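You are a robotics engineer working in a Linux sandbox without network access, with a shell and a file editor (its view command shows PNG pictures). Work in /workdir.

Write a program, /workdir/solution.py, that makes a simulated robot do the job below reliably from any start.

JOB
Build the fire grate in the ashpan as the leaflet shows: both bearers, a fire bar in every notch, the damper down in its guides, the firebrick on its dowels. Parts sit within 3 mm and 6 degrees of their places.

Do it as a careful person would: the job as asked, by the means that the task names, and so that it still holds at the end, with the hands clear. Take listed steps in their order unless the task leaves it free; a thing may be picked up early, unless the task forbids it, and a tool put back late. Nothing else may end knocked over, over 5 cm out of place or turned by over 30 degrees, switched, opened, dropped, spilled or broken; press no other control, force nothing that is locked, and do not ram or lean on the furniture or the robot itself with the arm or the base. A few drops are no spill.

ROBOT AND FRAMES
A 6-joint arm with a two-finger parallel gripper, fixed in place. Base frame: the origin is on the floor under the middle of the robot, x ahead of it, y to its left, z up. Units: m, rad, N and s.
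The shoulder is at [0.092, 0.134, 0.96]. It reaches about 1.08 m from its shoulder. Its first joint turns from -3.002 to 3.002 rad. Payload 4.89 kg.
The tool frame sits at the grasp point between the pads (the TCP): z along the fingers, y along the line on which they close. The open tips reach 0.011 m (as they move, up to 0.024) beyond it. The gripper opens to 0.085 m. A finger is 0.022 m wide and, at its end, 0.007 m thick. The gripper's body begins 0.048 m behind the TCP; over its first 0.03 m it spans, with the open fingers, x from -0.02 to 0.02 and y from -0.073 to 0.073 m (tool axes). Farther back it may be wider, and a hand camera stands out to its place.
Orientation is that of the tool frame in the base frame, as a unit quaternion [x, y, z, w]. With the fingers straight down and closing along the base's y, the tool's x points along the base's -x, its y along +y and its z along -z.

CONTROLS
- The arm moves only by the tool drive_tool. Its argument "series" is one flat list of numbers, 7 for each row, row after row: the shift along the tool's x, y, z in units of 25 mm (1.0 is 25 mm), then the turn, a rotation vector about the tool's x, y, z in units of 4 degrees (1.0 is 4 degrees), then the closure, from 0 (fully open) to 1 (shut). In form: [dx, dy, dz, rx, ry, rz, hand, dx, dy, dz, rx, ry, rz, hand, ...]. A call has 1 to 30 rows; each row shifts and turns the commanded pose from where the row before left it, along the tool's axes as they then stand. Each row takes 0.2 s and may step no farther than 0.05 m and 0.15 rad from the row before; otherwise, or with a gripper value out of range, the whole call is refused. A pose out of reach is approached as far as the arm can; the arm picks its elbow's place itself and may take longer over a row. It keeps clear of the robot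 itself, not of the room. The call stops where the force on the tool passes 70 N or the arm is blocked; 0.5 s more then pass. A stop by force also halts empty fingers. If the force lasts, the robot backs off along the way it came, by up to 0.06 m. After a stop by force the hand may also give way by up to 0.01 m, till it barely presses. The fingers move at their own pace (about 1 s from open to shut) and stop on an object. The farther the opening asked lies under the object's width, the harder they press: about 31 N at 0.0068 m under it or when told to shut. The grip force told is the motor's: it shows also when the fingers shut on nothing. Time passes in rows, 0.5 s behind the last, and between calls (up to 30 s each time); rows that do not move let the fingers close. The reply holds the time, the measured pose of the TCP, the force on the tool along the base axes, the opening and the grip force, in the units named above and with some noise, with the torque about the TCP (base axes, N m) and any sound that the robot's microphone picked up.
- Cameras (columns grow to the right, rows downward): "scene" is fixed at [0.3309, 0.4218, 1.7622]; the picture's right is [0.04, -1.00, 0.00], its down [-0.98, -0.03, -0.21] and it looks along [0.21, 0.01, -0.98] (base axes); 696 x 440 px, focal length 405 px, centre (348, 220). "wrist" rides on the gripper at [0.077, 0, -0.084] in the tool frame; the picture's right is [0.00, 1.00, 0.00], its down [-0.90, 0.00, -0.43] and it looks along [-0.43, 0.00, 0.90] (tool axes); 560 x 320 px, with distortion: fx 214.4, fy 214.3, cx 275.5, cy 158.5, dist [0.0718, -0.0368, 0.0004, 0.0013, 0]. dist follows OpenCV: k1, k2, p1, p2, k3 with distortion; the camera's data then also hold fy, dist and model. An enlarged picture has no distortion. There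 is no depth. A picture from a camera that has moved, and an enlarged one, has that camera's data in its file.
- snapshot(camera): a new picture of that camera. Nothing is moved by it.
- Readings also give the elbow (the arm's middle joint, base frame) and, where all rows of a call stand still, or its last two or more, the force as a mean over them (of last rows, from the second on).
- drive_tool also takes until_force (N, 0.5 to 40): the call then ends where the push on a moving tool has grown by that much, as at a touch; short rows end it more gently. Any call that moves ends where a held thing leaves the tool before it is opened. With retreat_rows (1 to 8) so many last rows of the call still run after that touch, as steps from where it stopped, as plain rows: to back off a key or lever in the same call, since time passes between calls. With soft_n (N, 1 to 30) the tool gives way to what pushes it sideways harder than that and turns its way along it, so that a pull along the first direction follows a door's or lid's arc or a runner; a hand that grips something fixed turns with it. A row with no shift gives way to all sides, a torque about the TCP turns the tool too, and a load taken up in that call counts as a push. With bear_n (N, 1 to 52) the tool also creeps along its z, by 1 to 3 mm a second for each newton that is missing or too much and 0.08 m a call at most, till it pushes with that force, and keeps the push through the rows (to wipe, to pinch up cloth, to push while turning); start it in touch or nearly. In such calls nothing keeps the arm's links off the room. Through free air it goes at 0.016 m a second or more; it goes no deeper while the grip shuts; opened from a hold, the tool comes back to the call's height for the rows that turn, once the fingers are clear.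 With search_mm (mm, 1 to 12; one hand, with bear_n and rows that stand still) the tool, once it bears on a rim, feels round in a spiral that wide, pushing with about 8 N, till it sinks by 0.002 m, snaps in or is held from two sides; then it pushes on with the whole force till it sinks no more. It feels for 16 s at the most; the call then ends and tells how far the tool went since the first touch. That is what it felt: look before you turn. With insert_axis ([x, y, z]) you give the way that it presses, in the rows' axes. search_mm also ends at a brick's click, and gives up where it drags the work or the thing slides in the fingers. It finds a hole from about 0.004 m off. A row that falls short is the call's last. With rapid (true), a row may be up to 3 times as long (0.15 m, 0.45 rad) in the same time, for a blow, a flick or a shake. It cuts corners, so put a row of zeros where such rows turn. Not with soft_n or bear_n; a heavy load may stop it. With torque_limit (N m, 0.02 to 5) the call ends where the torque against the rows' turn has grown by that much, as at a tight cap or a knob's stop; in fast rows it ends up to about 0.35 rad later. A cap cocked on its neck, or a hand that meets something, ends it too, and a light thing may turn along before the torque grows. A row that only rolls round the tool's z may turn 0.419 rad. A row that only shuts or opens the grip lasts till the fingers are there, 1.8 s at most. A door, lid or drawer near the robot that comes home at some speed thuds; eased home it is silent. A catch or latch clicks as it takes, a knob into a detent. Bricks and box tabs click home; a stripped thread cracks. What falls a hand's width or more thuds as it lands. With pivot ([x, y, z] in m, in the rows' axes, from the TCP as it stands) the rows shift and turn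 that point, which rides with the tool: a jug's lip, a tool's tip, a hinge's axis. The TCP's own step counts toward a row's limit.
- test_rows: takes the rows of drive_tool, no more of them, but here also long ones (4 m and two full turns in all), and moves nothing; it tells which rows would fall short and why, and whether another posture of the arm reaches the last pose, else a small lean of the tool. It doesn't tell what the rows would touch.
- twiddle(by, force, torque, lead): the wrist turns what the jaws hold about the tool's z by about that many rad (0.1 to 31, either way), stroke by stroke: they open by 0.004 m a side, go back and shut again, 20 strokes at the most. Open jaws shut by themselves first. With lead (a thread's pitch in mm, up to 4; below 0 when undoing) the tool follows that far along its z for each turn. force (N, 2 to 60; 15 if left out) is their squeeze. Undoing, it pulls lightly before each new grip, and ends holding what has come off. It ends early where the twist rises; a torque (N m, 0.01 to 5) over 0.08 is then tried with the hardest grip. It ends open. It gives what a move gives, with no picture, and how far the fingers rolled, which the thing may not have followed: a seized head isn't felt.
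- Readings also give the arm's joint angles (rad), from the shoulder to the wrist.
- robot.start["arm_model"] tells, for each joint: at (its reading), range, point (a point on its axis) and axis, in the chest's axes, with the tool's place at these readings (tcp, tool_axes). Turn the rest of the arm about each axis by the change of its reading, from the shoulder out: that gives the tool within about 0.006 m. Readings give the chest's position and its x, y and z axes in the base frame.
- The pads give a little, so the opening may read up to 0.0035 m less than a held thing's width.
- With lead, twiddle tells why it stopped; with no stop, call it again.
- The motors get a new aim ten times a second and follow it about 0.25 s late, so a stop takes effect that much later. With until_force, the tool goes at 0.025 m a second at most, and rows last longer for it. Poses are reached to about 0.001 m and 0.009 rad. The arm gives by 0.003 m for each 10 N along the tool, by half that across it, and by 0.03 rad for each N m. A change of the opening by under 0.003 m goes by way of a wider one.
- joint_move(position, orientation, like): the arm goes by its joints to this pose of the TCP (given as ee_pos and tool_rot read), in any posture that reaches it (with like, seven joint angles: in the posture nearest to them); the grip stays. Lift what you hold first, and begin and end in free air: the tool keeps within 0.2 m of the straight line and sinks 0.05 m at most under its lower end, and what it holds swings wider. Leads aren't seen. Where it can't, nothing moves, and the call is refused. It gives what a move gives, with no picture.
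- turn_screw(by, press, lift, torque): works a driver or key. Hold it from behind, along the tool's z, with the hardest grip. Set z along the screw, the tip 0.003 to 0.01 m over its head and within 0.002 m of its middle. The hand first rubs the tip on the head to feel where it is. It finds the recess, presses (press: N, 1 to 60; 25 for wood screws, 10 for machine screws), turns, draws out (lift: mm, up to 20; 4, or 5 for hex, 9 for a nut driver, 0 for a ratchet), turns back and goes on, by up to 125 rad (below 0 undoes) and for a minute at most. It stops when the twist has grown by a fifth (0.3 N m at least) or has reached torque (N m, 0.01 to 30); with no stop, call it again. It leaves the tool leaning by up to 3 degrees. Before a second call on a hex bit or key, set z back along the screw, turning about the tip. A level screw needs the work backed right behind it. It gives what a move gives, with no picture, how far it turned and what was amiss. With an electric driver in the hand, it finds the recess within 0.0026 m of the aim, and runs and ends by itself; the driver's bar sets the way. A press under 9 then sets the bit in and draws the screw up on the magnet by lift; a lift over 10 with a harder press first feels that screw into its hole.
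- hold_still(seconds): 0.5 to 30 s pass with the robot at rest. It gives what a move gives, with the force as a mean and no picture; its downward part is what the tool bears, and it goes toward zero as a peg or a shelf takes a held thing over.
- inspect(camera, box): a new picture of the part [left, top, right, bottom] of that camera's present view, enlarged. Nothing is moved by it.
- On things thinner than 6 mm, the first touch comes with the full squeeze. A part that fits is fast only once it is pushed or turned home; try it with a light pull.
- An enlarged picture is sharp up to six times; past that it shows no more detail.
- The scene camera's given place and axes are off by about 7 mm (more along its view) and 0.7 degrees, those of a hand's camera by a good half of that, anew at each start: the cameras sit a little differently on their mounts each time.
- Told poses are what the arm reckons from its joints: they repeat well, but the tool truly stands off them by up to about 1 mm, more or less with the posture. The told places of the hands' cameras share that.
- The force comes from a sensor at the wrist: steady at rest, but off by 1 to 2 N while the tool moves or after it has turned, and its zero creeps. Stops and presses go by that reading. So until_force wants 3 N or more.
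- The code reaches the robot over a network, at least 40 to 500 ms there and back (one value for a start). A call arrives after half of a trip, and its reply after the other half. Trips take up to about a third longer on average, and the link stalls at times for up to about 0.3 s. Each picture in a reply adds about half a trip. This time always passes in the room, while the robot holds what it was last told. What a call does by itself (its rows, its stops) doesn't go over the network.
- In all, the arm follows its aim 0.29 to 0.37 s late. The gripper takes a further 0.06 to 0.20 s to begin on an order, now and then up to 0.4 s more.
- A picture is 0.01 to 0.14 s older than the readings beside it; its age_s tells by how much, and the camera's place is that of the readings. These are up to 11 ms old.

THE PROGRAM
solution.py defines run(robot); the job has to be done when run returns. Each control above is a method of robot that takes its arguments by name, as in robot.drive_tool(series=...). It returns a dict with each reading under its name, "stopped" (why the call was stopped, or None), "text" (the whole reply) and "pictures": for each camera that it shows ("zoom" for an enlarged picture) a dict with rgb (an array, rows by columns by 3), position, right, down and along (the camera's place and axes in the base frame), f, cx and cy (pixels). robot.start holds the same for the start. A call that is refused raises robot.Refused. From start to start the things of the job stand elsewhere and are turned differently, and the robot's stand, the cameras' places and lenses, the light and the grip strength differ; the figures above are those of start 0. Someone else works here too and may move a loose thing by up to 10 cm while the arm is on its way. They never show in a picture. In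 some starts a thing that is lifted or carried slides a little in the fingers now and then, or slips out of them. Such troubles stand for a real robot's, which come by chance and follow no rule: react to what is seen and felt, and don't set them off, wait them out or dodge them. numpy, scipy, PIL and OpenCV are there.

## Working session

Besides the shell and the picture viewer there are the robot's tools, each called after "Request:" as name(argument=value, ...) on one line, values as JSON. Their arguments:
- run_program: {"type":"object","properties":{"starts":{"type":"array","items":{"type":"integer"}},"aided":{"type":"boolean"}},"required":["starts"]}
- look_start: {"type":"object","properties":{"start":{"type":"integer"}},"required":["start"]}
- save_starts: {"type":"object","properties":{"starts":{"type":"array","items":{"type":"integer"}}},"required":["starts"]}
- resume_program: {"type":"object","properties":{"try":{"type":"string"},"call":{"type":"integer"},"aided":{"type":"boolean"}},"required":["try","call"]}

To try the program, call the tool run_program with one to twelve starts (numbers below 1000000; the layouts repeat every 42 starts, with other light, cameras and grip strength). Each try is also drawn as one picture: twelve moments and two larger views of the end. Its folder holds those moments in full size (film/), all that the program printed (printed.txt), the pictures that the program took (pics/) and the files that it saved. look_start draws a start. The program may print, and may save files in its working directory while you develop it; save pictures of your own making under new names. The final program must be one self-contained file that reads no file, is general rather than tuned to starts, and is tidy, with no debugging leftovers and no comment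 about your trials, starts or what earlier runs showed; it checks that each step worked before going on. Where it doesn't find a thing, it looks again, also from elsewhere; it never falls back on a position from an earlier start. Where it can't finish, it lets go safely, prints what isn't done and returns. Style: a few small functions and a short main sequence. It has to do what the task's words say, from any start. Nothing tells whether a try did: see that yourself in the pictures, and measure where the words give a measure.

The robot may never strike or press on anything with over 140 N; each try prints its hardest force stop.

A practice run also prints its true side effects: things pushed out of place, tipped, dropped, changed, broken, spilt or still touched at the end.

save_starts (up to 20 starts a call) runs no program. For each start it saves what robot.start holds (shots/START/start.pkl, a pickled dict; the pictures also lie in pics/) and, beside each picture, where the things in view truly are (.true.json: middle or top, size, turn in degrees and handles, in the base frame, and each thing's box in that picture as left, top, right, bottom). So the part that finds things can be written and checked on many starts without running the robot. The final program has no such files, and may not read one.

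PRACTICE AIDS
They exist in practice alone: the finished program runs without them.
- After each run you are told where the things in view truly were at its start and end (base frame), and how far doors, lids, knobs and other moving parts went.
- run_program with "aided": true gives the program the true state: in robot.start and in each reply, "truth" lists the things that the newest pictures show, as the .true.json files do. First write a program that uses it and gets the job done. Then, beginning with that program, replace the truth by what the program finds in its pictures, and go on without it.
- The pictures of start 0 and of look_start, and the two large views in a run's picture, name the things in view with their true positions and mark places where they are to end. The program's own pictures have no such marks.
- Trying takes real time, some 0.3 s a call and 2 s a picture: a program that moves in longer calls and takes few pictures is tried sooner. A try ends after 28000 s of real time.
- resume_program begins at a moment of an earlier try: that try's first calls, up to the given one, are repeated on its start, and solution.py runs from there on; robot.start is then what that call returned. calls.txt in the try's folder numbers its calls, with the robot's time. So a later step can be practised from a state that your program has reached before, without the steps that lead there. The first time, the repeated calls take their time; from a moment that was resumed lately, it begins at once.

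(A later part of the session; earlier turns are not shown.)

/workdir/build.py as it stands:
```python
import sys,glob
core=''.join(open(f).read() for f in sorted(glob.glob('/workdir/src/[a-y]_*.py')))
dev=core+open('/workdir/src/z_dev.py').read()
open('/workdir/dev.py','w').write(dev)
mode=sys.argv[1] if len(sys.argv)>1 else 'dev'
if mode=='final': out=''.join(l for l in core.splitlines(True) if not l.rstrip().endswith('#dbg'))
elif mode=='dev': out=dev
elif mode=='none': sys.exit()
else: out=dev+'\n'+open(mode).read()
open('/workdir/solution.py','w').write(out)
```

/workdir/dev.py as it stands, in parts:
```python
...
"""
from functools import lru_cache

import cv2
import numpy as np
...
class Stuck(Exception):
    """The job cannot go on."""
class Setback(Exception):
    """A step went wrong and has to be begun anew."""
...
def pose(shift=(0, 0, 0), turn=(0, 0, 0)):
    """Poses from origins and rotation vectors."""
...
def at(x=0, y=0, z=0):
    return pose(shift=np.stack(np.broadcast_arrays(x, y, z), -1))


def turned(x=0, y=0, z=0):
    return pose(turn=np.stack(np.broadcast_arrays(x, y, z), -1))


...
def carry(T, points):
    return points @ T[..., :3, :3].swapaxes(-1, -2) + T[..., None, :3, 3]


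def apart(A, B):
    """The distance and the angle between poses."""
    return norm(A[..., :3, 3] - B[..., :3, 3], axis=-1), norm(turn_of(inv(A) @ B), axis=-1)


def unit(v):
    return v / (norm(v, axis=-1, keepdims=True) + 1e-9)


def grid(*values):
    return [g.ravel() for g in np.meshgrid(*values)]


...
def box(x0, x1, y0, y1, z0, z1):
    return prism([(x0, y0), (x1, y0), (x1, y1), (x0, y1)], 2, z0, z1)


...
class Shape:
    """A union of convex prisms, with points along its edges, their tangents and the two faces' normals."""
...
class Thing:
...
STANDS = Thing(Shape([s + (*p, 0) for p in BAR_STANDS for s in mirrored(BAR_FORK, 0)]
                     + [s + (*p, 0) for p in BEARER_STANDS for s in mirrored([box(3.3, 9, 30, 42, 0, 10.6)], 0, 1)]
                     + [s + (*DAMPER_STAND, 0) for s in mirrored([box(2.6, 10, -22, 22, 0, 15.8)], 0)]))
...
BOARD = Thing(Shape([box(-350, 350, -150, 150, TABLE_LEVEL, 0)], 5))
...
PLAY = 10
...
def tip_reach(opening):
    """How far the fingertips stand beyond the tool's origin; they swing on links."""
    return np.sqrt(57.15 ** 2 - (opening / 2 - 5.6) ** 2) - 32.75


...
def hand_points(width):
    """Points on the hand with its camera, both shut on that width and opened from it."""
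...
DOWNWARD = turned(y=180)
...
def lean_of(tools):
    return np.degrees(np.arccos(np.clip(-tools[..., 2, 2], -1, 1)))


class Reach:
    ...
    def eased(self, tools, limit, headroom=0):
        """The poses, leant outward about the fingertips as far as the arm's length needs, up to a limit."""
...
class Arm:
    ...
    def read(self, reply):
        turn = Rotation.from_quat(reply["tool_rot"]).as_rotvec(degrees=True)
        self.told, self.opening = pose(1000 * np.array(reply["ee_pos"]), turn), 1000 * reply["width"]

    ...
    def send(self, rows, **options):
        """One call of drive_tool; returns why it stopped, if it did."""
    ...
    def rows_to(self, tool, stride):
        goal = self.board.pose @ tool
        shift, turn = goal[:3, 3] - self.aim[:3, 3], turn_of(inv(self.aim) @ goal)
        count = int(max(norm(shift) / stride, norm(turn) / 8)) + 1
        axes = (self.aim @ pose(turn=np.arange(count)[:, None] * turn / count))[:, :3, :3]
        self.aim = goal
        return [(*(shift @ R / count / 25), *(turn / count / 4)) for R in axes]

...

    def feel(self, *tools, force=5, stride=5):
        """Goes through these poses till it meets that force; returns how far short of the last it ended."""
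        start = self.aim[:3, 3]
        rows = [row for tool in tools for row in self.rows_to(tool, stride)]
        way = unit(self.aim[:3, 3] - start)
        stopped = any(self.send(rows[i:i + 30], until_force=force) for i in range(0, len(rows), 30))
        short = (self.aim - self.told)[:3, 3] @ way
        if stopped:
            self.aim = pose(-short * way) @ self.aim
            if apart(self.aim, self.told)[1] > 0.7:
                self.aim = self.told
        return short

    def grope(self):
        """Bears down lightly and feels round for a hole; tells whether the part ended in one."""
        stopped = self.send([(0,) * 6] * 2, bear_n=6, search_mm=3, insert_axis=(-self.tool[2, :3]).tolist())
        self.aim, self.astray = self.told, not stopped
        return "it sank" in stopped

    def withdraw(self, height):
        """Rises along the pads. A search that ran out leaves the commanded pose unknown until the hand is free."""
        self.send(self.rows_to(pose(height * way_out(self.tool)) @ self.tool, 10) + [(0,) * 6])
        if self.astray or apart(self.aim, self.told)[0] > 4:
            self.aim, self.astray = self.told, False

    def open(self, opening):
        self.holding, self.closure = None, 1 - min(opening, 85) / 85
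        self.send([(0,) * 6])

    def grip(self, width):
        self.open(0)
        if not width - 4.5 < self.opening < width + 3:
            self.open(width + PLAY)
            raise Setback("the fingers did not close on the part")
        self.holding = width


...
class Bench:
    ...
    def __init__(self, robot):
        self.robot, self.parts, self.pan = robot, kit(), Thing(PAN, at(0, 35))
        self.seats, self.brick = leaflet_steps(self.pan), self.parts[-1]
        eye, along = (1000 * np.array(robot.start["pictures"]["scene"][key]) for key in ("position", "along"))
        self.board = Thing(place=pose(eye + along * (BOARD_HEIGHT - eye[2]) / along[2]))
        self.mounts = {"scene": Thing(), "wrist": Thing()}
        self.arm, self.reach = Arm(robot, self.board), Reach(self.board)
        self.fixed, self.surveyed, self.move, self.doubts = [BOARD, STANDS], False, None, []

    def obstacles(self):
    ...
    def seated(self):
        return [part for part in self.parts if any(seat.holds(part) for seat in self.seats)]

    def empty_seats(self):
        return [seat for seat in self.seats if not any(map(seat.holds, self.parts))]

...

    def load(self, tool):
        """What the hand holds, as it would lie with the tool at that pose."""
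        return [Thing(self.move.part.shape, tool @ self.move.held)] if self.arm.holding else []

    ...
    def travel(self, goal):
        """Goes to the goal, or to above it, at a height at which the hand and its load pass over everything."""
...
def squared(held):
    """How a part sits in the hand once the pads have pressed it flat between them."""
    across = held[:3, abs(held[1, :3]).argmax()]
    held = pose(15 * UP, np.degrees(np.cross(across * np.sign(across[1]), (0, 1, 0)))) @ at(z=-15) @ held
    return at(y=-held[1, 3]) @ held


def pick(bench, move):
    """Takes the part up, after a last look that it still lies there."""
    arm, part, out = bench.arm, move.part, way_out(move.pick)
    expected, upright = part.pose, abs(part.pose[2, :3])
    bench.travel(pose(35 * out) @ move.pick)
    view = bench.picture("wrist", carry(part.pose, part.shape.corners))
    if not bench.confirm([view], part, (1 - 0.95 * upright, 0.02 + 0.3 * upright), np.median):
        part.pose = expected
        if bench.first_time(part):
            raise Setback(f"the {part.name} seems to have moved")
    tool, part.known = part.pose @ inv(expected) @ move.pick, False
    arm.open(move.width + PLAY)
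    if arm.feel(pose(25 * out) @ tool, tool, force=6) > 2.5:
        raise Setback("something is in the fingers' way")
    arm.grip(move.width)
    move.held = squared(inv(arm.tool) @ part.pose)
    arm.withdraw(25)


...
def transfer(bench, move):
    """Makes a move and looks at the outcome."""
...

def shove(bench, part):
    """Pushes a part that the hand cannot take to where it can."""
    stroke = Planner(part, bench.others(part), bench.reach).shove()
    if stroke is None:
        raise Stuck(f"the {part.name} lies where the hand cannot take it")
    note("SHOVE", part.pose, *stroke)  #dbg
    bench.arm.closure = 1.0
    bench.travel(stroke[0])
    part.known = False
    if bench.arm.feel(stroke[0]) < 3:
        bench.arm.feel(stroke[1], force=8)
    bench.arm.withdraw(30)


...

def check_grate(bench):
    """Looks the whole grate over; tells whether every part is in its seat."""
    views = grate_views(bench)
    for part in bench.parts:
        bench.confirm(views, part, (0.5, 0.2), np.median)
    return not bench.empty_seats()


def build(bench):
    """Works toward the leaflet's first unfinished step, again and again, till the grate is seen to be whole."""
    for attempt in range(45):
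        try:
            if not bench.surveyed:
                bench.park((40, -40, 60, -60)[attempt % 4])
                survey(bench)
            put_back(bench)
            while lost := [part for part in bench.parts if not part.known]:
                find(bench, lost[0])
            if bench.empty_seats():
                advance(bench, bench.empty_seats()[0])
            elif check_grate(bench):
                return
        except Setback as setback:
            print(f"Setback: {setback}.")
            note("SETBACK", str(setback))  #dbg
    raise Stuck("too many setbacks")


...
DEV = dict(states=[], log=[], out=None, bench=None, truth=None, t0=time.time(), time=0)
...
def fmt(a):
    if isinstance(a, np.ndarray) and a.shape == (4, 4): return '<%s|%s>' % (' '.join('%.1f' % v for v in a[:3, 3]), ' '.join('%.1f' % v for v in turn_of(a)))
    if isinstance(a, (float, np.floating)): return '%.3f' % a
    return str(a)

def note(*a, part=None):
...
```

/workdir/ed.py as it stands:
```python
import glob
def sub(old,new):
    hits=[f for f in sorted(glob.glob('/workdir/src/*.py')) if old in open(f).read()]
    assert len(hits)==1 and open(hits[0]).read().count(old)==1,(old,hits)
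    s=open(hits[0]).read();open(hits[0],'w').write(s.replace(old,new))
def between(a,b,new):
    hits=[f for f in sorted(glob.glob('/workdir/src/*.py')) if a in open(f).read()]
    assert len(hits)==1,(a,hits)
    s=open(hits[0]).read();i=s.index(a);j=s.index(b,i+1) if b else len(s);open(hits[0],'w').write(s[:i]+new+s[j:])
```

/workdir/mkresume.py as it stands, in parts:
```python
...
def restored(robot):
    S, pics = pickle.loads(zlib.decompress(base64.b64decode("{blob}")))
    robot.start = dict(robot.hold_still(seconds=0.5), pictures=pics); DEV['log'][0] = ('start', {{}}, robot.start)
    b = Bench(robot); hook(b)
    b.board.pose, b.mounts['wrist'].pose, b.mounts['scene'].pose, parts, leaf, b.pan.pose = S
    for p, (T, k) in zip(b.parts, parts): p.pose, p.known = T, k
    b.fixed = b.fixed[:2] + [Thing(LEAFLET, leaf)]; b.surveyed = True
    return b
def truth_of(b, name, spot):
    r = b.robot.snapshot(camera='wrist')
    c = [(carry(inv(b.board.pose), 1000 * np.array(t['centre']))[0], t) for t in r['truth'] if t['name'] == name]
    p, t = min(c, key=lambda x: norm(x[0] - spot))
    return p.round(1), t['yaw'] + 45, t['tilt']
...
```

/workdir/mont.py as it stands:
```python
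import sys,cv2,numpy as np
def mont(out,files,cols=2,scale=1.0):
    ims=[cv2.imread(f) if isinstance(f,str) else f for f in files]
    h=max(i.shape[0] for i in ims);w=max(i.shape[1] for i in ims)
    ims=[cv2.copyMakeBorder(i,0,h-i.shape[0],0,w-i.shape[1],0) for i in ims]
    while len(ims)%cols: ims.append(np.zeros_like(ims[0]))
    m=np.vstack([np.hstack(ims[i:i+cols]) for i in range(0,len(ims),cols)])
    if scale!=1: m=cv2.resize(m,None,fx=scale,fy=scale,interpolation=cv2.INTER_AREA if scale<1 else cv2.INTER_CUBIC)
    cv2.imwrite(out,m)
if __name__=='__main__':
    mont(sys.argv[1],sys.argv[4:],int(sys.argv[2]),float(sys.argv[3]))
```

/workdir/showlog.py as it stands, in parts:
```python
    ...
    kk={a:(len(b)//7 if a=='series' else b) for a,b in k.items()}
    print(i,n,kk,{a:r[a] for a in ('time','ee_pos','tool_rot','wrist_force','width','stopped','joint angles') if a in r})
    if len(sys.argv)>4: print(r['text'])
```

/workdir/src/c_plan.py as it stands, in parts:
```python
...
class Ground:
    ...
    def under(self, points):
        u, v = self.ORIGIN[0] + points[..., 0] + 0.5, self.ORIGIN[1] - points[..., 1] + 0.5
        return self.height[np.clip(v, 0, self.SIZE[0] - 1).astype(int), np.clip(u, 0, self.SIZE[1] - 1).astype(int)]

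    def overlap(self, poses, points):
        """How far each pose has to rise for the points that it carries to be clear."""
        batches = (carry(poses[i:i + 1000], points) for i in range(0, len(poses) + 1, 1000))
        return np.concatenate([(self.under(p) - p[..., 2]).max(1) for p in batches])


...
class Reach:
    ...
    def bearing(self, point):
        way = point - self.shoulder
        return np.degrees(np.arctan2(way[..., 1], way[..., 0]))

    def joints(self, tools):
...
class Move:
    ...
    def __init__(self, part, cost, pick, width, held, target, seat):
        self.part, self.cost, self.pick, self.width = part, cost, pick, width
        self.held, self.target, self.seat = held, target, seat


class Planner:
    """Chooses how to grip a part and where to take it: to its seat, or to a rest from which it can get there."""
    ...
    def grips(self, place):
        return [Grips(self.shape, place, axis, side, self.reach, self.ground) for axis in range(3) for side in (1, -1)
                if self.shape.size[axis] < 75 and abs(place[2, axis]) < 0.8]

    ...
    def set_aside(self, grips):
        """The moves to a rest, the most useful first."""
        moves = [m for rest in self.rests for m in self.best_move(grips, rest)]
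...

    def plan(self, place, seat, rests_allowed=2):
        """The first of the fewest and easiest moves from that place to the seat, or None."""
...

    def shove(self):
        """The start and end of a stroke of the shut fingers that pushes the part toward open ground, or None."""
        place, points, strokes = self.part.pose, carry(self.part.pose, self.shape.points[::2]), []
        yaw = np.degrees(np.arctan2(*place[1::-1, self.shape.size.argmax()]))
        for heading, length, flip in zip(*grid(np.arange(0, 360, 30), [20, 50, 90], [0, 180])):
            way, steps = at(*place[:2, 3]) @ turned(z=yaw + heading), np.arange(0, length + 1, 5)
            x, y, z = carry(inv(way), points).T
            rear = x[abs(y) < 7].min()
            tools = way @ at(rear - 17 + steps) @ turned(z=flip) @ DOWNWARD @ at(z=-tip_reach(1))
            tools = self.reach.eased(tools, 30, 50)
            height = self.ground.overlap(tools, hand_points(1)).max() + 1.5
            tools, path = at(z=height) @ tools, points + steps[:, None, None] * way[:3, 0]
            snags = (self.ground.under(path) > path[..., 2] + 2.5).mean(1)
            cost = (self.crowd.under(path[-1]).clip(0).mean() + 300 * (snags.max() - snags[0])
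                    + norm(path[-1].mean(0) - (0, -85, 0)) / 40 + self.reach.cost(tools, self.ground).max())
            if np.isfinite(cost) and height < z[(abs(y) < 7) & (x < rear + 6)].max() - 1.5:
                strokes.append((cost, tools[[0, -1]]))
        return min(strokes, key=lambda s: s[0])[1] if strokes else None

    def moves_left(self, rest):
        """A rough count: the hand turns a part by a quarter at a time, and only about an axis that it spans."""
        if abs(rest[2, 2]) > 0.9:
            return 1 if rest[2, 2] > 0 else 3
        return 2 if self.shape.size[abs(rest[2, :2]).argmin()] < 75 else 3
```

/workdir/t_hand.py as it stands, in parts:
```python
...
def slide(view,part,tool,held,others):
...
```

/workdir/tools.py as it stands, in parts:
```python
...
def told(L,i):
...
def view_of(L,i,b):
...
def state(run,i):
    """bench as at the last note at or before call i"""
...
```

```bash
cd /workdir; f(){ grep -E "examine|PLAN|SETB|SHOVE|STOP|REACH" runs/031_start$1/dbg.txt | cut -c1-190 | sed 's/^\[[0-9]*\/[0-9]* /[/'; }; echo 1023; f 1023 | grep -m1 -B4 -A7 "fingers' way"; f 1023 | grep -m1 -B2 "did not get"; echo 1010; f 1010 | grep -m1 -B4 -A12 "did not close"; echo 1057; f 1057 | tail -42 | head -12;  f 1057 | tail -5
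```

```text
1023
[#166] PLAN fire bar 6.557 7 0.000 0.000 <0.0 0.0 29.4|-0.0 -180.0 -0.0> <0.3 22.1 41.6|0.0 0.0 0.1>
[#176] SETBACK T
[#188] examine fire bar 3 0.177 <-236.2 55.3 12.0|-132.7 -0.0 0.0> TRUE-est [-0.5  0.3  0.8] yaw 0.0 tilt 132/133
[#188] PLAN fire bar 57.764 7 54.121 59.545 <4.4 -0.0 42.8|-47.3 -0.0 173.7> <-60.0 -85.0 76.0|-69.3 -69.3 -69.3>
[#193] SETBACK something is in the fingers' way
[#205] examine fire bar 3 0.171 <-236.3 55.4 11.8|-132.6 -0.1 -0.6> TRUE-est [-0.4  0.3  0.9] yaw 0.0 tilt 132/133
[#205] PLAN fire bar 60.630 7 54.226 59.456 <10.0 0.0 46.1|-47.4 -0.0 173.6> <-60.0 -85.0 76.0|-69.3 -69.3 -69.3>
[#210] SETBACK something is in the fingers' way
[#222] examine fire bar 3 0.176 <-235.9 55.5 11.5|-132.1 0.1 -0.3> TRUE-est [-0.8  0.1  1.3] yaw 0.0 tilt 132/132
[#222] PLAN fire bar 60.642 7 54.311 59.607 <10.0 0.0 46.0|-47.2 -0.0 173.7> <-60.0 -85.0 76.0|-69.3 -69.3 -69.3>
[#227] SETBACK something is in the fingers' way
[#239] examine fire bar 3 0.173 <-236.2 55.4 12.0|-133.3 -0.1 -0.5> TRUE-est [-0.5  0.2  0.7] yaw 0.0 tilt 131/133
[#307] PLAN fire bar 60.625 7 54.202 59.455 <10.0 0.0 46.1|-47.4 0.0 173.6> <-60.0 -85.0 76.0|-69.3 -69.3 -69.3>
[#312] SETBACK something is in the fingers' way
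[#313] SETBACK the arm did not get where it should
1010
[#279] PLAN fire bar 6.315 7 0.020 0.000 <-0.0 0.0 27.4|-0.0 180.0 -0.0> <0.1 60.8 41.6|0.0 0.0 -0.0>
[#289] SETBACK T
[#301] examine fire bar 3 0.164 <-247.0 -25.1 12.5|-134.7 -0.0 0.3> TRUE-est [-0.2  1.1 -0.1] yaw 0.0 tilt 134/135
[#301] PLAN fire bar 55.754 7 45.868 0.065 <-0.0 0.0 37.6|0.1 -0.0 -180.0> <260.0 -85.0 14.0|166.3 68.9 0.0>
[#308] SETBACK the fingers did not close on the part
[#320] examine fire bar 3 0.162 <-247.1 -24.6 12.1|-0.1 166.0 69.3> TRUE-est [-0.1  0.6  0.3] yaw 0.0 tilt 134/135
[#320] PLAN fire bar 55.365 7 45.088 0.144 <0.0 -0.0 37.1|0.0 -0.1 -0.0> <260.0 -85.0 14.0|-68.9 166.3 0.0>
[#327] SETBACK the fingers did not close on the part
[#339] examine fire bar 3 0.159 <-246.9 -24.9 12.2|-134.7 -0.1 0.3> TRUE-est [-0.4  0.9  0.2] yaw 0.0 tilt 134/135
[#339] PLAN fire bar 55.294 7 44.788 0.163 <0.0 0.0 37.1|0.3 0.0 180.0> <260.0 -85.0 14.0|166.3 68.9 0.0>
[#346] SETBACK the fingers did not close on the part
[#358] examine fire bar 3 0.162 <-247.4 -24.7 12.1|-0.1 165.7 70.4> TRUE-est [0.1 0.8 0.3] yaw 0.0 tilt 134/134
[#358] PLAN fire bar 6.321 7 0.037 0.003 <0.0 0.0 27.4|-0.0 -180.0 -0.0> <0.1 60.8 41.6|0.0 0.0 -0.0>
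[#375] PLAN fire bar 6.293 7 0.117 0.003 <0.0 0.0 27.4|0.0 180.0 0.0> <-0.0 9.0 41.6|0.0 0.0 -0.0>
[#392] PLAN fire bar 48.748 7 53.078 60.044 <-20.2 -0.0 45.4|-0.0 30.0 0.0> <-60.0 -85.0 76.0|69.3 -69.3 69.3>
[#397] SETBACK something is in the fingers' way
[#409] examine fire bar 3 0.164 <-247.3 -24.7 12.3|0.0 -165.7 -69.5> TRUE-est [0.  0.7 0.1] yaw 0.0 tilt 134/135
1057
[#471] examine fire bar 3 0.230 <-135.9 166.8 -5.9|89.8 0.7 0.5> TRUE-est [-0.  -0.6 -0. ] yaw 1.0 tilt 90/90
[#471] SHOVE <-136.0 166.6 -5.9|90.5 0.6 0.5> <-184.7 193.9 16.9|-174.2 45.5 0.0> <-167.2 184.1 16.9|-174.2 45.5 0.0>
[#487] examine fire bar 3 0.186 <-135.6 164.6 -5.7|-0.3 123.9 -130.4> TRUE-est [ 0.4 -0.5 -0.2] yaw 0.0 tilt 90/87
[#487] SHOVE <-135.3 163.5 -4.5|-0.0 124.0 -130.4> <-228.2 163.5 21.4|-0.0 180.0 0.0> <-138.2 163.5 21.4|-0.0 180.0 0.0>
[#503] examine fire bar 3 0.179 <-50.9 164.9 -6.0|86.9 0.3 -0.1> TRUE-est [-0.2 -1.8  0.2] yaw 0.0 tilt 90/87
[#503] SHOVE <-51.1 164.4 -5.7|87.0 -0.1 0.0> <-2.8 192.0 17.2|-46.4 173.4 1.4> <-20.0 182.3 17.2|-46.5 173.9 0.0>
[#519] examine fire bar 3 0.189 <-50.9 164.9 -5.8|-0.5 124.0 -130.3> TRUE-est [ 0.6 -1.  -0.1] yaw 0.0 tilt 90/87
[#519] SHOVE <-51.0 164.6 -5.6|-0.4 124.9 -129.6> <-2.8 192.4 17.2|-46.8 173.3 1.4> <-20.0 182.6 17.2|-46.9 173.8 0.0>
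[#535] examine fire bar 3 0.171 <-51.3 164.0 -5.4|0.0 124.1 -130.4> TRUE-est [ 0.2 -0.8 -0.4] yaw 0.0 tilt 90/87
[#535] SHOVE <-51.1 163.4 -4.7|0.3 -124.1 130.3> <-144.0 163.2 21.4|-0.1 180.0 0.0> <-94.0 163.3 21.4|-0.1 180.0 0.0>
[#551] examine fire bar 3 0.197 <-7.8 165.0 -5.7|86.6 0.1 0.2> TRUE-est [ 0.5 -0.5 -0.2] yaw 0.0 tilt 90/87
[#551] SHOVE <-7.6 164.8 -5.7|88.3 0.0 0.1> <40.3 191.6 17.9|-46.2 172.0 4.6> <23.3 182.6 17.9|-46.6 173.6 0.7>
[#759] SHOVE <4.7 164.4 -5.9|85.8 0.1 0.1> <52.5 191.1 18.0|-46.3 171.6 5.2> <35.6 182.1 18.0|-46.7 173.3 1.3>
[#775] examine fire bar 3 0.174 <4.7 164.7 -5.8|86.0 0.8 0.1> TRUE-est [ 0.1 -1.  -0.1] yaw 0.0 tilt 90/86
[#775] SHOVE <4.5 164.3 -5.6|86.6 0.2 -0.0> <52.4 191.0 18.0|-46.2 171.6 5.2> <35.4 181.9 18.0|-46.6 173.3 1.3>
[#791] examine fire bar 3 0.177 <4.5 164.4 -5.9|-0.2 122.9 -131.2> TRUE-est [ 0.3 -0.6  0.1] yaw 0.0 tilt 90/86
[#791] SHOVE <4.4 164.4 -5.7|-0.1 123.0 -131.4> <52.4 191.1 18.0|-46.1 171.7 5.2> <35.4 182.0 18.0|-46.5 173.3 1.3>
```

```bash
cd /workdir && cat > t.py <<'E'
from tools import *
ims=[]
for run,idx in (('031_start1023',(184,186,190)),('031_start1010',(299,303,394)),('031_start1057',(467,469,789))):
    for i in idx:
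        L,b,a=state(run,i+4 if i in (184,467) else i+2 if i in (186,299,469,789) else i);v=view_of(L,i,b)
        ims.append(v.rgb[...,::-1])
cv2.imwrite('o/a.png',np.vstack([np.hstack(ims[i:i+3]) for i in (0,3,6)]))
for run,idx in (('031_start1023',(189,191,192,193,311,312,313)),('031_start1010',(305,306,307,395,396)),('031_start1057',(793,794,795,796))):
    for i in idx:
        L,b,a=state(run,i);r=L[i][2];T,w=told(L,i)
        print(run,i,fmt(inv(b.board.pose)@T),round(w,1),(b.board.pose[:3,:3].T@r['wrist_force']).round(1),(r['stopped'] or '')[:60])
E
python3 t.py; for s in 1026 1060 1008; do echo $s; grep -E "examine|PLAN|SETB|SHOVE|groped" runs/031_start$s/dbg.txt | cut -c1-170 | sed 's/^\[[0-9]*\/[0-9]* /[/' | grep -m1 -B3 -A2 -E "fingers|go down"; done
```

```text
031_start1023 189 <-211.2 -8.6 107.2|16.4 -139.2 -60.7> 84.8 [ 0.2 -0.4 -1.1] 
031_start1023 191 <-211.1 -8.5 107.1|16.4 -139.1 -60.8> 17.3 [ 0.6 -0.6 -1.2] 
031_start1023 192 <-210.8 21.9 44.3|16.4 -139.4 -60.4> 17.3 [-0.4 -0.2  1.6] stopped in row 18: the force on the tool changed by as much 
031_start1023 193 <-210.7 -13.3 72.2|16.4 -139.2 -60.7> 17.3 [-0.9 -0.1 -0.4] 
031_start1023 311 <-204.3 21.9 44.3|17.0 -138.9 -60.3> 16.4 [0.1 0.4 2.5] stopped in row 18: the force on the tool changed by as much 
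031_start1023 312 <-203.9 -13.3 71.8|16.9 -138.7 -60.5> 16.4 [0.7 0.1 0.3] 
031_start1023 313 <-288.8 29.7 218.0|36.2 -175.9 0.3> 85.1 [-0.7  0.7  0.1] 
031_start1010 305 <-248.5 -51.9 39.6|0.3 -165.7 -70.1> 16.8 [ 0.1 -1.1  0.9] 
031_start1010 306 <-248.6 -51.9 39.6|0.5 165.6 70.1> 0.0 [-0.  -0.1  1. ] 
031_start1010 307 <-248.6 -51.9 39.6|0.5 165.6 70.1> 16.8 [-0.1 -0.1  0.8] 
031_start1010 395 <-287.1 -82.5 105.6|15.7 139.6 59.4> 17.5 [0.8 0.1 0.4] 
031_start1010 396 <-288.5 -55.7 43.6|15.7 139.8 59.2> 17.5 [ 0.2 -0.1  1.1] stopped in row 17: the force on the tool changed by as much 
031_start1057 793 <52.0 191.7 18.1|-46.5 171.8 4.9> 0.0 [0.1 0.5 0.2] 
031_start1057 794 <42.2 186.9 17.7|-46.5 172.6 2.9> 0.0 [-0.8  1.6 -0.2] stopped in row 4: the force on the tool changed by as much a
031_start1057 795 <43.2 185.7 47.8|-46.5 173.1 2.0> 0.0 [ 0.1 -0.2 -0.6] 
031_start1057 796 <-406.9 -251.7 276.9|148.0 -102.1 0.1> 0.0 [-0.4 -3.3 -2.4] 
1026
[#121] PLAN fire bar 6.336 7 0.052 0.007 <0.0 -0.0 30.4|-0.0 -180.0 0.0> <0.1 35.3 41.6|0.0 0.0 -0.0>
[#138] PLAN fire bar 6.336 7 0.053 0.009 <0.0 0.0 27.4|0.0 -180.0 0.0> <0.2 48.2 41.6|0.0 0.0 -0.0>
[#155] PLAN fire bar 112.081 28 35.826 4.694 <-40.0 -0.0 29.1|89.9 3.7 -3.7> <260.0 -85.0 3.5|-41.8 100.8 -100.8>
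[#160] SETBACK something is in the fingers' way
[#172] examine fire bar 3 0.203 <-241.6 30.2 12.1|51.9 0.7 -8.5> TRUE-est [0.4 0.3 0.2] yaw -7.0 tilt 54/52
[#172] PLAN fire bar 105.760 28 35.648 5.163 <-40.0 -0.0 29.0|5.6 -124.6 124.6> <260.0 -85.0 3.5|84.9 35.2 35.2>
1060
[#70] SETBACK T
[#82] examine grate bearer 3 0.216 <203.1 19.8 8.2|-0.8 -67.9 -1.0> TRUE-est [-0.2  0.7  0.8] yaw -1.0 tilt 68/68
[#82] PLAN grate bearer 72.695 33 21.296 0.087 <3.2 0.0 25.0|69.3 69.2 -69.2> <20.0 -85.0 3.0|69.3 -69.3 69.3>
[#90] SETBACK the fingers did not close on the part
[#102] examine grate bearer 3 0.192 <196.4 19.8 9.9|-0.9 -60.3 -1.3> TRUE-est [-0.5  0.7  1.2] yaw -1.0 tilt 60/60
[#102] SHOVE <196.3 19.8 10.1|-0.8 -60.3 -1.4> <194.3 -56.2 36.5|-125.6 128.9 0.0> <196.7 33.8 36.5|-125.6 128.9 0.0>
1008
[#82] PLAN grate bearer 29.337 33 45.000 45.221 <1.6 0.0 15.8|84.9 -35.3 35.3> <-60.0 -85.0 59.0|0.0 127.3 -127.3>
[#98] PLAN grate bearer 12.556 6 60.000 29.781 <2.7 -0.0 14.7|110.5 110.5 29.4> <49.9 35.3 31.2|-0.0 -0.0 -180.0>
[#108] groped False [-0.95 -1.2   8.73]
[#109] SETBACK the grate bearer does not go down
[#109] PLAN grate bearer 12.556 6 60.000 60.147 <2.5 0.0 14.4|110.6 110.6 29.3> <-59.4 -85.8 58.9|-0.2 -127.0 127.5>
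[#119] PLAN grate bearer 12.556 6 60.000 29.792 <2.7 -0.0 14.7|110.5 110.5 29.4> <49.9 35.3 31.2|-0.0 -0.0 -180.0>
```

View /workdir/o/a.png

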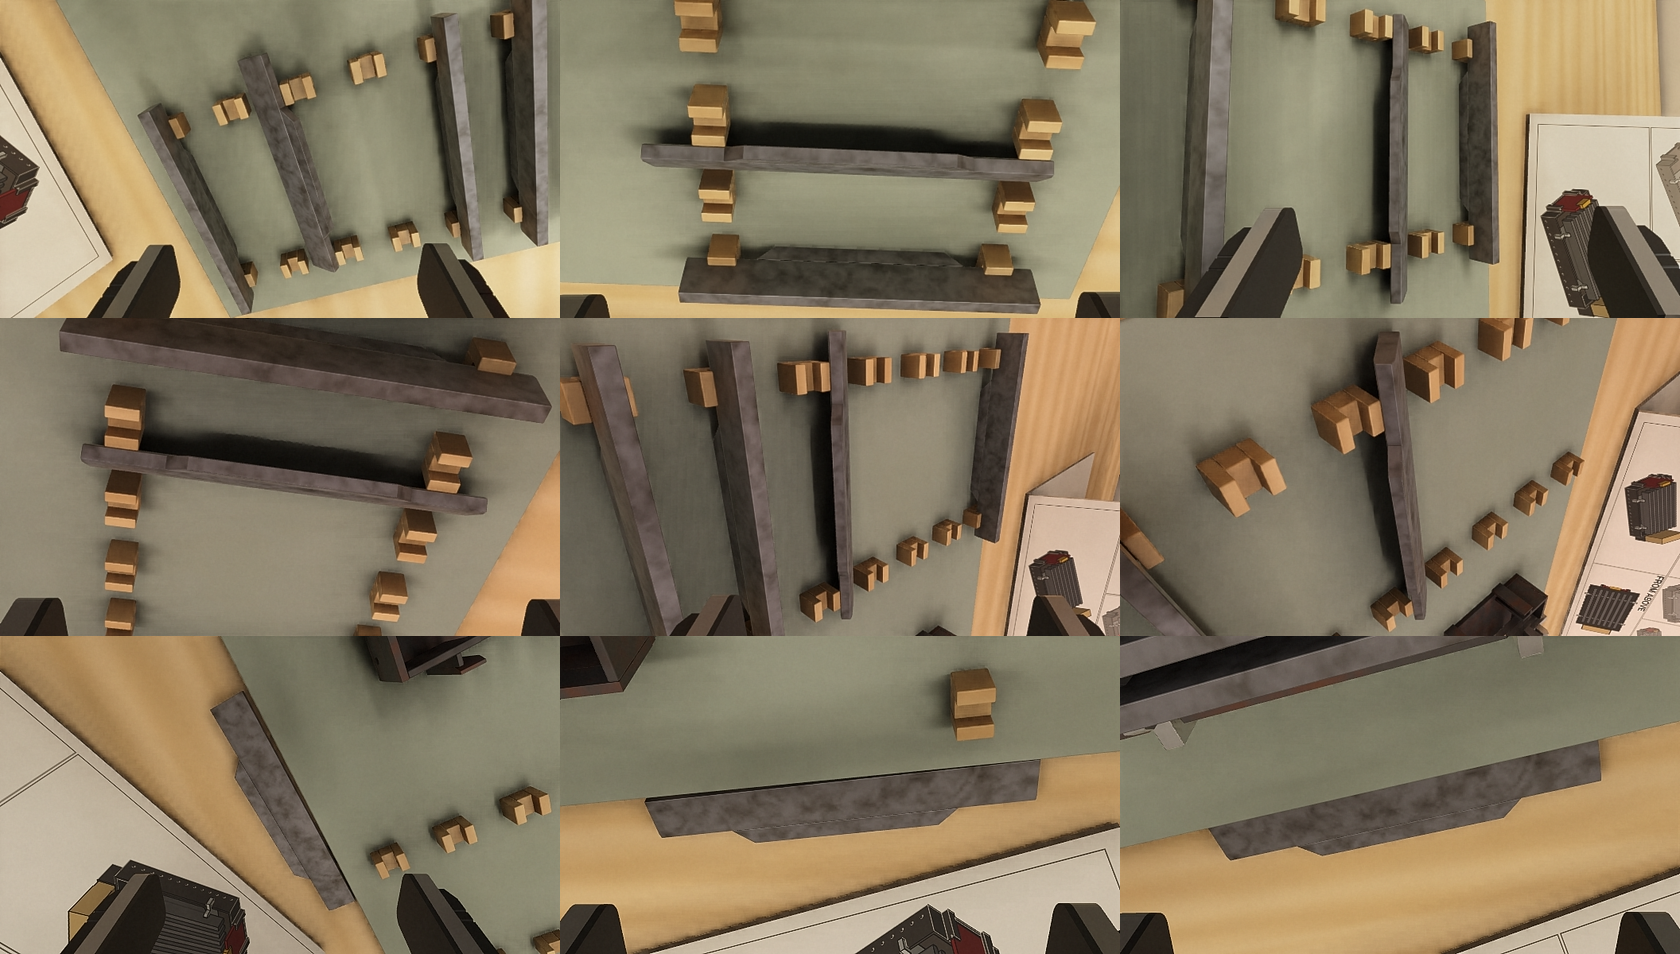

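```bash
cd /workdir && cat > t.py <<'E'
from tools import *
for run,i in (('031_start1023',313),('031_start1057',796)):
    L,b,a=state(run,i);r=L[i][2];T0,_=told(L,i-1);rows=np.array(L[i][1]['series']).reshape(-1,7)
    for row in rows: T0=T0@pose(25*row[:3],4*row[3:6])
    print(len(rows),fmt(inv(T0)@told(L,i)[0]),r['time']-L[i-1][2]['time'],r['joint angles'] if 'joint angles' in r else [ (k,v) for k,v in r.items() if 'joint' in k]);print(r['text'][:150].replace('\n',' | '))
    print(fmt(inv(b.board.pose)@told(L,i-1)[0]),fmt(inv(b.board.pose)@told(L,i-2)[0]))
E
python3 t.py; cat > x_drag.py <<'E'
def test_run(robot):
    b = restored(robot); part = [p for p in b.parts[2:9] if p not in b.seated()][0]; arm = b.arm
    c = part.pose[:3, 3]
    print(truth_of(b, part.name, c))
    for force, way in ((4, (0, 14)), (8, (-40, 0))):
        tool = b.reach.eased((at(c[0], c[1], c[2] + 3.5) @ turned(z=90) @ DOWNWARD @ at(z=-tip_reach(1)))[None], 30, 50)[0]
        arm.closure = 1.0; b.travel(tool)
        print('short', arm.feel(at(z=10) @ tool, at(z=-3) @ tool, force=3), lean_of(tool))
        rows = arm.rows_to(at(*way) @ arm.tool, 4)
        print(arm.send(rows, bear_n=force), DEV['log'][-1][2]['wrist_force'], fmt(arm.tool)); arm.aim = arm.told; arm.astray = True
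        arm.withdraw(60)
        t = truth_of(b, part.name, c); print(t); c = t[0]
E
python3 mkresume.py 031_start1057 471 x_drag.py
```

```text
10 <0.6 0.6 0.7|0.3 -0.1 0.0> 3.0 [0.744, 0.878, 0.0, 0.752, 1.625, 1.564, 1.124]
time: 1082.0 | ee_pos: [0.5698, 0.6525, 0.9663] | tool_rot: [0.189, 0.982, 0.0, -0.004] | wrist_force: [0.0, 1.0, 0.1] | moment: [-0.15, -0.07, 0.04] | width: 0
<-203.9 -13.3 71.8|16.9 -138.7 -60.5> <-204.3 21.9 44.3|17.0 -138.9 -60.3>
25 <0.4 1.2 2.3|0.4 -0.3 0.1> 5.900000000000091 [0.862, -0.051, 0.0, 1.922, 1.868, 1.571, -0.286]
time: 2454.0 | ee_pos: [0.2521, 0.4312, 1.0258] | tool_rot: [-0.544, 0.839, 0.0, -0.002] | wrist_force: [-2.6, -2.1, -2.4] | moment: [0.4, -0.35, -0.05] | width
<43.2 185.7 47.8|-46.5 173.1 2.0> <42.2 186.9 17.7|-46.5 172.6 2.9>
```

Request:
resume_program(try="031_start1057", call=471, aided=true)

```text
start 1057: the program ran to its end; ended at 1363 s after 12 calls; force stops 0; side effects: none; picture: runs/032_start1057/film.png
truly, at the start (base frame, m): grate bearer middle [0.859, 0.209, 0.765], turned -45.0 degrees; grate bearer middle [0.894, 0.173, 0.765], turned -45.0 degrees; fire bar middle [0.46, 0.41, 0.763], turned -45.0 degrees; fire bar middle [0.488, 0.438, 0.763], turned -45.0 degrees; fire bar middle [0.516, 0.467, 0.763], turned -45.0 degrees; fire bar middle [0.544, 0.495, 0.763], turned -45.0 degrees; fire bar middle [0.573, 0.523, 0.763], turned -45.0 degrees; fire bar middle [0.601, 0.552, 0.763], turned -45.0 degrees; fire bar middle [0.629, 0.58, 0.763], turned -45.0 degrees; damper plate middle [0.976, 0.156, 0.781], turned -45.0 degrees; firebrick middle [1.022, 0.085, 0.766], turned 139.0 degrees
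truly, at the end (base frame, m): grate bearer middle [0.778, 0.311, 0.78], turned 135.0 degrees; grate bearer middle [0.707, 0.382, 0.78], turned -45.0 degrees; fire bar middle [0.77, 0.374, 0.791], turned -45.0 degrees; fire bar middle [0.724, 0.328, 0.791], turned -45.0 degrees; fire bar middle [0.761, 0.365, 0.791], turned -45.0 degrees; fire bar middle [0.752, 0.356, 0.791], turned -45.0 degrees; fire bar middle [0.743, 0.346, 0.791], turned -45.0 degrees; fire bar middle [0.733, 0.338, 0.791], turned -45.0 degrees; fire bar middle [0.72, 0.568, 0.743], turned -43.0 degrees; damper plate middle [0.976, 0.156, 0.781], turned -45.0 degrees; firebrick middle [1.022, 0.085, 0.766], turned 139.0 degrees; leaflet middle [0.906, 0.611, 0.873], turned -30.0 degrees; ashpan middle [0.748, 0.341, 0.767], turned -45.0 degrees; fire grate board middle [0.718, 0.322, 0.752], turned -45.0 degrees
(array([-135.9,  166.2,   -5.9]), 1.0, 90)
short 3.123690979358795 0.0
 [-1.5, -1.8, 3.9] <-136.0 180.6 22.0|127.0 -127.4 0.3>
(array([-135.9,  176.1,   -5.9]), 2.0, 90)
short 3.2277855429655142 0.0
 [1.9, -2.8, 8.0] <-173.0 175.2 21.8|-126.9 127.4 -0.3>
(array([-171.9,  175.4,   -5.9]), 2.0, 90)
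real 27
```

```bash
cd /workdir && cp -r src src_bak_031 && cat > e.py <<'E'
from ed import *
sub('''        self.held, self.target, self.seat = held, target, seat

''','''        self.held, self.target, self.seat, self.least_width = held, target, seat, width


class Stroke:
    """Sliding a part with the shut fingers: a flat one is dragged by its top, any other is pushed."""

    def __init__(self, part, cost, start, end, drags):
        self.part, self.cost, self.start, self.end, self.drags = part, cost, start, end, drags

''')
sub("abs(place[2, axis]) < 0.8]","abs(place[2, axis]) < 0.55]")
between('''    def shove(self):''','''    def moves_left''','''    def strokes(self):
        """The strokes that slide the part toward open ground, the most promising first."""
        place, points, strokes = self.part.pose, carry(self.part.pose, self.shape.points[::2]), []
        for heading, length in zip(*grid(np.arange(0, 360, 30), [20, 50, 90])):
            way = at(*place[:2, 3]) @ turned(z=heading_of(place[:3, self.shape.size.argmax()]) + heading)
            steps = np.arange(0, length + 1, 5)
            path = points + steps[:, None, None] * way[:3, 0]
            stroke = min((self.stroke(way, steps, flip) for flip in (0, 180)), key=lambda s: s.cost)
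            if np.isfinite(stroke.cost):
                snags = (self.ground.under(path) > path[..., 2] + 2.5).mean(1)
                hemmed = stroke.drags and not any(len(g.cost) for g in self.grips(pose(length * way[:3, 0]) @ place))
                stroke.cost += (self.crowd.under(path[-1]).clip(0).mean() + 300 * (snags.max() - snags[0])
                                + 20 * hemmed + norm(path[-1].mean(0) - (0, -85, 0)) / 40)
                strokes.append(stroke)
        return sorted(strokes, key=lambda s: s.cost)

    def stroke(self, way, steps, flip):
        """A stroke along the x of way; its cost is endless where the fingers can't get down to the part."""
        x, y, z = carry(inv(way) @ self.part.pose, self.shape.points).T
        drags, rear = abs(self.part.pose[2, self.shape.size.argmin()]) > 0.99, x[abs(y) < 7].min()
        tools = way @ at(steps if drags else rear - 17 + steps) @ turned(z=flip) @ DOWNWARD @ at(z=-tip_reach(1))
        tools = self.reach.eased(tools, 30, 50)
        low = self.ground.overlap(tools, hand_points(1)).max() + 1.5
        high = z.max() if drags else z[(abs(y) < 7) & (x < rear + 6)].max() - 1.5
        tools = at(z=high if drags else low) @ tools
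        cost = self.reach.cost(tools, self.ground).max() if low < high else np.inf
        return Stroke(self.part, cost, tools[0], tools[-1], drags)

''')
s=open('src/c_plan.py').read()
s+='''

def clear_away(part, others, reach):
    """The best move, if any, that takes a part to free ground elsewhere, gripping it as if it were in a level box."""
    level = turned(z=heading_of(part.pose[:3, abs(part.pose[2, :3]).argmin()]))
    corners = carry(inv(level) @ part.pose, part.shape.corners)
    x, y, z = np.ptp(corners, axis=0) / 2
    hull = Thing(Shape([box(-x, x, -y, y, -z, z)]), level @ pose(corners.min(0) + (x, y, z)))
    planner, inside = Planner(hull, others, reach), inv(hull.pose) @ part.pose
    moves = [m for m in planner.set_aside(planner.grips(hull.pose)) if apart(m.target, hull.pose)[0] > 80][:1]
    for move in moves:
        move.part, move.least_width = part, part.shape.size.min()
        move.held, move.target = move.held @ inside, move.target @ inside
    return moves
'''
open('src/c_plan.py','w').write(s)
sub('''def grid(*values):''','''def heading_of(way):
    return np.degrees(np.arctan2(way[..., 1], way[..., 0]))


def grid(*values):''')
sub('''        way = point - self.shoulder
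        return np.degrees(np.arctan2(way[..., 1], way[..., 0]))
''','''        return heading_of(point - self.shoulder)
''')
between('''    def feel(self''','''    def grope''','''    def feel(self, *tools, force=5, stride=5):
        """Goes through these poses till it meets that force; returns how far short of the last it ended."""
        rows = []
        for tool in tools:
            way = unit((self.board.pose @ tool - self.aim)[:3, 3])
            rows += self.rows_to(tool, stride)
        stopped = any(self.send(rows[i:i + 30], until_force=force) for i in range(0, len(rows), 30))
        short = (self.aim - self.told)[:3, 3] @ way
        if stopped:
            self.aim = pose(-short * way) @ self.aim
            if np.greater(apart(self.aim, self.told), (2.5, 0.7)).any():
                self.aim = self.told
        return short

    def drag(self, tool):
        """Goes to that pose while it bears lightly on what the fingertips touch."""
        self.send(self.rows_to(tool, 4), bear_n=6)
        self.aim, self.astray = self.told, True

''')
between('''    def grip(self, width):''',None,'''    def grip(self, least, most):
        """Shuts the fingers on a part whose width lies between these."""
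        self.open(0)
        if not least - 4.5 < self.opening < most + 3:
            self.open(most + PLAY)
            raise Setback("the fingers did not close on the part")
        self.holding = least
''')
sub("        self.fixed, self.surveyed, self.move, self.doubts = [BOARD, STANDS], False, None, []\n","        self.fixed, self.surveyed, self.move, self.doubts, self.misses = [BOARD, STANDS], False, None, [], []\n")
sub('''    def load(self, tool):''','''    def missed(self, part):
        """How often the hand has failed to move the part from where it lies."""
        return sum(int(apart(place, part.pose)[0] < 4) for place in self.misses)

    def load(self, tool):''')
sub('''    tool, part.known = part.pose @ inv(expected) @ move.pick, False
''','''    tool, part.known = part.pose @ inv(expected) @ move.pick, False
    bench.misses.append(part.pose)
''')
sub('''    arm.grip(move.width)
    move.held = squared(inv(arm.tool) @ part.pose)
''','''    arm.grip(move.least_width, move.width)
    bench.misses.pop()
    if move.least_width == move.width:
        move.held = squared(inv(arm.tool) @ part.pose)
''')
between('''def shove(bench, part):''','''def check_grate''','''def slide(bench, stroke):
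    """Slides a part that the hand cannot take to where it can."""
    arm, part = bench.arm, stroke.part
    arm.closure = 1.0
    bench.misses.append(part.pose)
    bench.travel(stroke.start)
    part.known = False
    if stroke.drags and arm.feel(at(z=-5) @ stroke.start, force=3) < 8:
        arm.drag(stroke.end)
    elif not stroke.drags and arm.feel(stroke.start) < 3:
        arm.feel(stroke.end, force=8)
    arm.withdraw(30)


def options(bench, seat, part):
    """The moves and strokes that bring a part nearer to the seat, the best first; the brick gives way if need be."""
    brick, others = bench.brick, bench.others(part)
    planner = Planner(part, others, bench.reach)
    if move := planner.plan(part.pose, seat):
        yield move
    elif Planner(part, [thing for thing in others if thing is not brick], bench.reach).plan(part.pose, seat):
        yield from clear_away(brick, bench.others(brick), bench.reach)
    yield from clear_away(part, others, bench.reach)
    yield from planner.strokes()


def advance(bench, seat):
    """Takes one step toward filling the seat, but none that has failed before."""
    parts = [part for part in bench.parts if part.shape is seat.shape and part not in bench.seated()]
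    for part in sorted(parts, key=bench.missed):
        for step in islice(options(bench, seat, part), bench.missed(part), None):
            return transfer(bench, step) if isinstance(step, Move) else slide(bench, step)
    raise Stuck(f"the {parts[0].name} lies where the hand cannot take it")


''')
sub("from functools import lru_cache\n","from functools import lru_cache\nfrom itertools import islice\n")
sub("range(45)","range(60)")
sub('''    arm, part = bench.arm, stroke.part
''','''    note("SHOVE", stroke.part.pose, stroke.start, stroke.end, stroke.drags, stroke.cost)  #dbg
    arm, part = bench.arm, stroke.part
''')
E
python3 e.py; python3 build.py none; cat > t.py <<'E'
from tools import *
for run,i in (('031_start1023',188),('031_start1010',301),('031_start1057',471),('031_start1057',791),('031_start1026',172),('031_start1060',82),('031_start1060',102),('022_start13',81)):
    L,b,a=state(run,i);seat=b.empty_seats()[0]
    parts=[p for p in b.parts if p.shape is seat.shape and p not in b.seated()]
    p=min(parts,key=lambda p:p.pose[2,2]);print(run,i,fmt(p.pose),parts.index(p),len(parts));t=time.time()
    for s in islice(options(b,seat,p),3):
        if isinstance(s,Move): print('   move',s.part.name,round(s.cost,1),s.width,s.least_width,fmt(s.pick),lean_of(s.pick).round(),fmt(s.target),round(time.time()-t))
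        else: print('   stroke',s.drags,round(s.cost,1),fmt(s.start),fmt(s.end),round(time.time()-t))
E
python3 t.py
```

```text
031_start1023 188 <-236.6 55.4 12.5|-132.6 0.0 -0.4> 0 5
   move fire bar 4.3 25 7.0 <-236.5 55.4 25.0|0.2 180.0 0.0> 0.0 <100.0 -85.0 12.5|-132.6 -0.2 -0.4> 3
   stroke False 12.9 <-143.7 55.1 39.4|0.2 180.0 -0.0> <-193.7 55.3 39.4|0.2 180.0 -0.0> 4
   stroke False 13.0 <-329.4 55.6 39.4|-180.0 0.2 0.0> <-309.4 55.5 39.4|-180.0 0.2 0.0> 4
031_start1010 301 <-247.2 -25.0 13.5|-134.1 -0.1 -0.0> 0 4
   move fire bar 3.4 24 7.0 <-247.2 -25.0 25.8|-0.1 180.0 0.0> 0.0 <260.0 -85.0 12.3|-125.7 -52.1 22.0> 4
   stroke False 9.8 <-340.1 -25.1 39.4|180.0 0.1 -0.0> <-290.1 -25.1 39.4|180.0 0.1 -0.0> 4
   stroke False 12.0 <-154.4 -25.0 39.4|-0.1 180.0 0.0> <-204.4 -25.0 39.4|-0.1 180.0 0.0> 4
031_start1057 471 <-136.0 166.6 -5.9|90.5 0.6 0.5> 0 1
   stroke True 7.5 <-136.0 166.6 21.8|-91.0 155.3 0.0> <-126.2 184.1 21.8|-91.0 155.3 0.0> 18
   stroke True 7.7 <-136.0 166.6 21.8|-128.1 126.5 0.0> <-136.2 186.6 21.8|-128.1 126.5 0.0> 18
   stroke True 8.0 <-136.0 166.6 21.8|-156.4 89.0 0.0> <-146.2 183.8 21.8|-156.4 89.0 0.0> 18
031_start1057 791 <4.4 164.4 -5.7|-0.1 123.0 -131.4> 0 1
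   stroke True 6.9 <4.4 164.4 22.8|-127.3 127.2 0.0> <4.4 184.4 22.8|-127.3 127.2 0.0> 12
   stroke True 8.1 <4.4 164.4 22.8|-127.3 127.2 0.0> <3.8 212.4 22.7|-123.6 123.5 4.6> 12
   stroke True 26.8 <4.4 164.4 22.8|-0.1 180.0 0.0> <-15.6 164.4 22.8|-0.1 180.0 0.0> 12
031_start1026 172 <-241.5 30.2 11.9|52.0 0.5 -8.6> 0 5
   move fire bar 3.2 26 7.0 <-241.3 30.2 25.2|179.6 -11.4 0.0> 0.0 <260.1 -84.9 14.0|29.5 -58.6 -125.4> 3
   stroke False 21.9 <-255.1 62.8 25.9|-149.9 99.7 0.0> <-247.4 44.3 25.9|-149.9 99.7 0.0> 4
   stroke False 23.6 <-333.8 42.0 39.4|-179.6 11.4 0.0> <-284.2 35.7 39.4|-179.6 11.4 0.0> 4
031_start1060 82 <203.0 19.7 8.5|-0.8 -68.0 -1.0> 0 1
   move grate bearer 72.7 33 33 <212.2 15.9 32.3|-115.8 -114.0 19.4> 21.0 <20.0 -85.0 3.0|69.3 -69.3 69.3> 379
   move grate bearer 3.7 32 6.0 <203.0 19.7 25.9|-125.9 128.6 0.0> 0.0 <100.0 -85.0 9.0|-26.7 -64.3 -39.4> 381
   stroke False 10.3 <203.5 92.9 32.7|-120.4 123.0 5.3> <203.6 45.7 32.9|-125.9 128.6 0.0> 381
031_start1060 102 <196.3 19.8 10.1|-0.8 -60.3 -1.4> 0 1
   move grate bearer 3.7 31 6.0 <196.3 19.8 29.4|-125.6 128.9 0.0> 0.0 <100.0 -85.0 10.8|-23.6 -57.1 -40.7> 7
   stroke False 10.1 <194.3 -56.2 36.5|-125.6 128.9 0.0> <196.7 33.8 36.5|-125.6 128.9 0.0> 8
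   stroke False 10.2 <197.3 93.1 37.1|-120.5 123.7 5.1> <197.0 45.8 37.3|-125.6 128.9 0.0> 8
022_start13 81 <195.6 26.4 10.4|0.3 118.7 -0.5> 0 1
   move grate bearer 3.7 31 6.0 <195.6 26.4 29.6|-126.8 127.8 0.0> 0.0 <260.0 -85.0 10.7|46.1 111.6 -27.6> 9
   stroke False 8.5 <196.1 102.5 36.5|-126.8 127.8 0.0> <195.5 12.5 36.5|-126.8 127.8 0.0> 9
   stroke False 9.4 <195.0 -49.6 36.5|-126.8 127.8 0.0> <195.7 40.4 36.5|-126.8 127.8 0.0> 9
```

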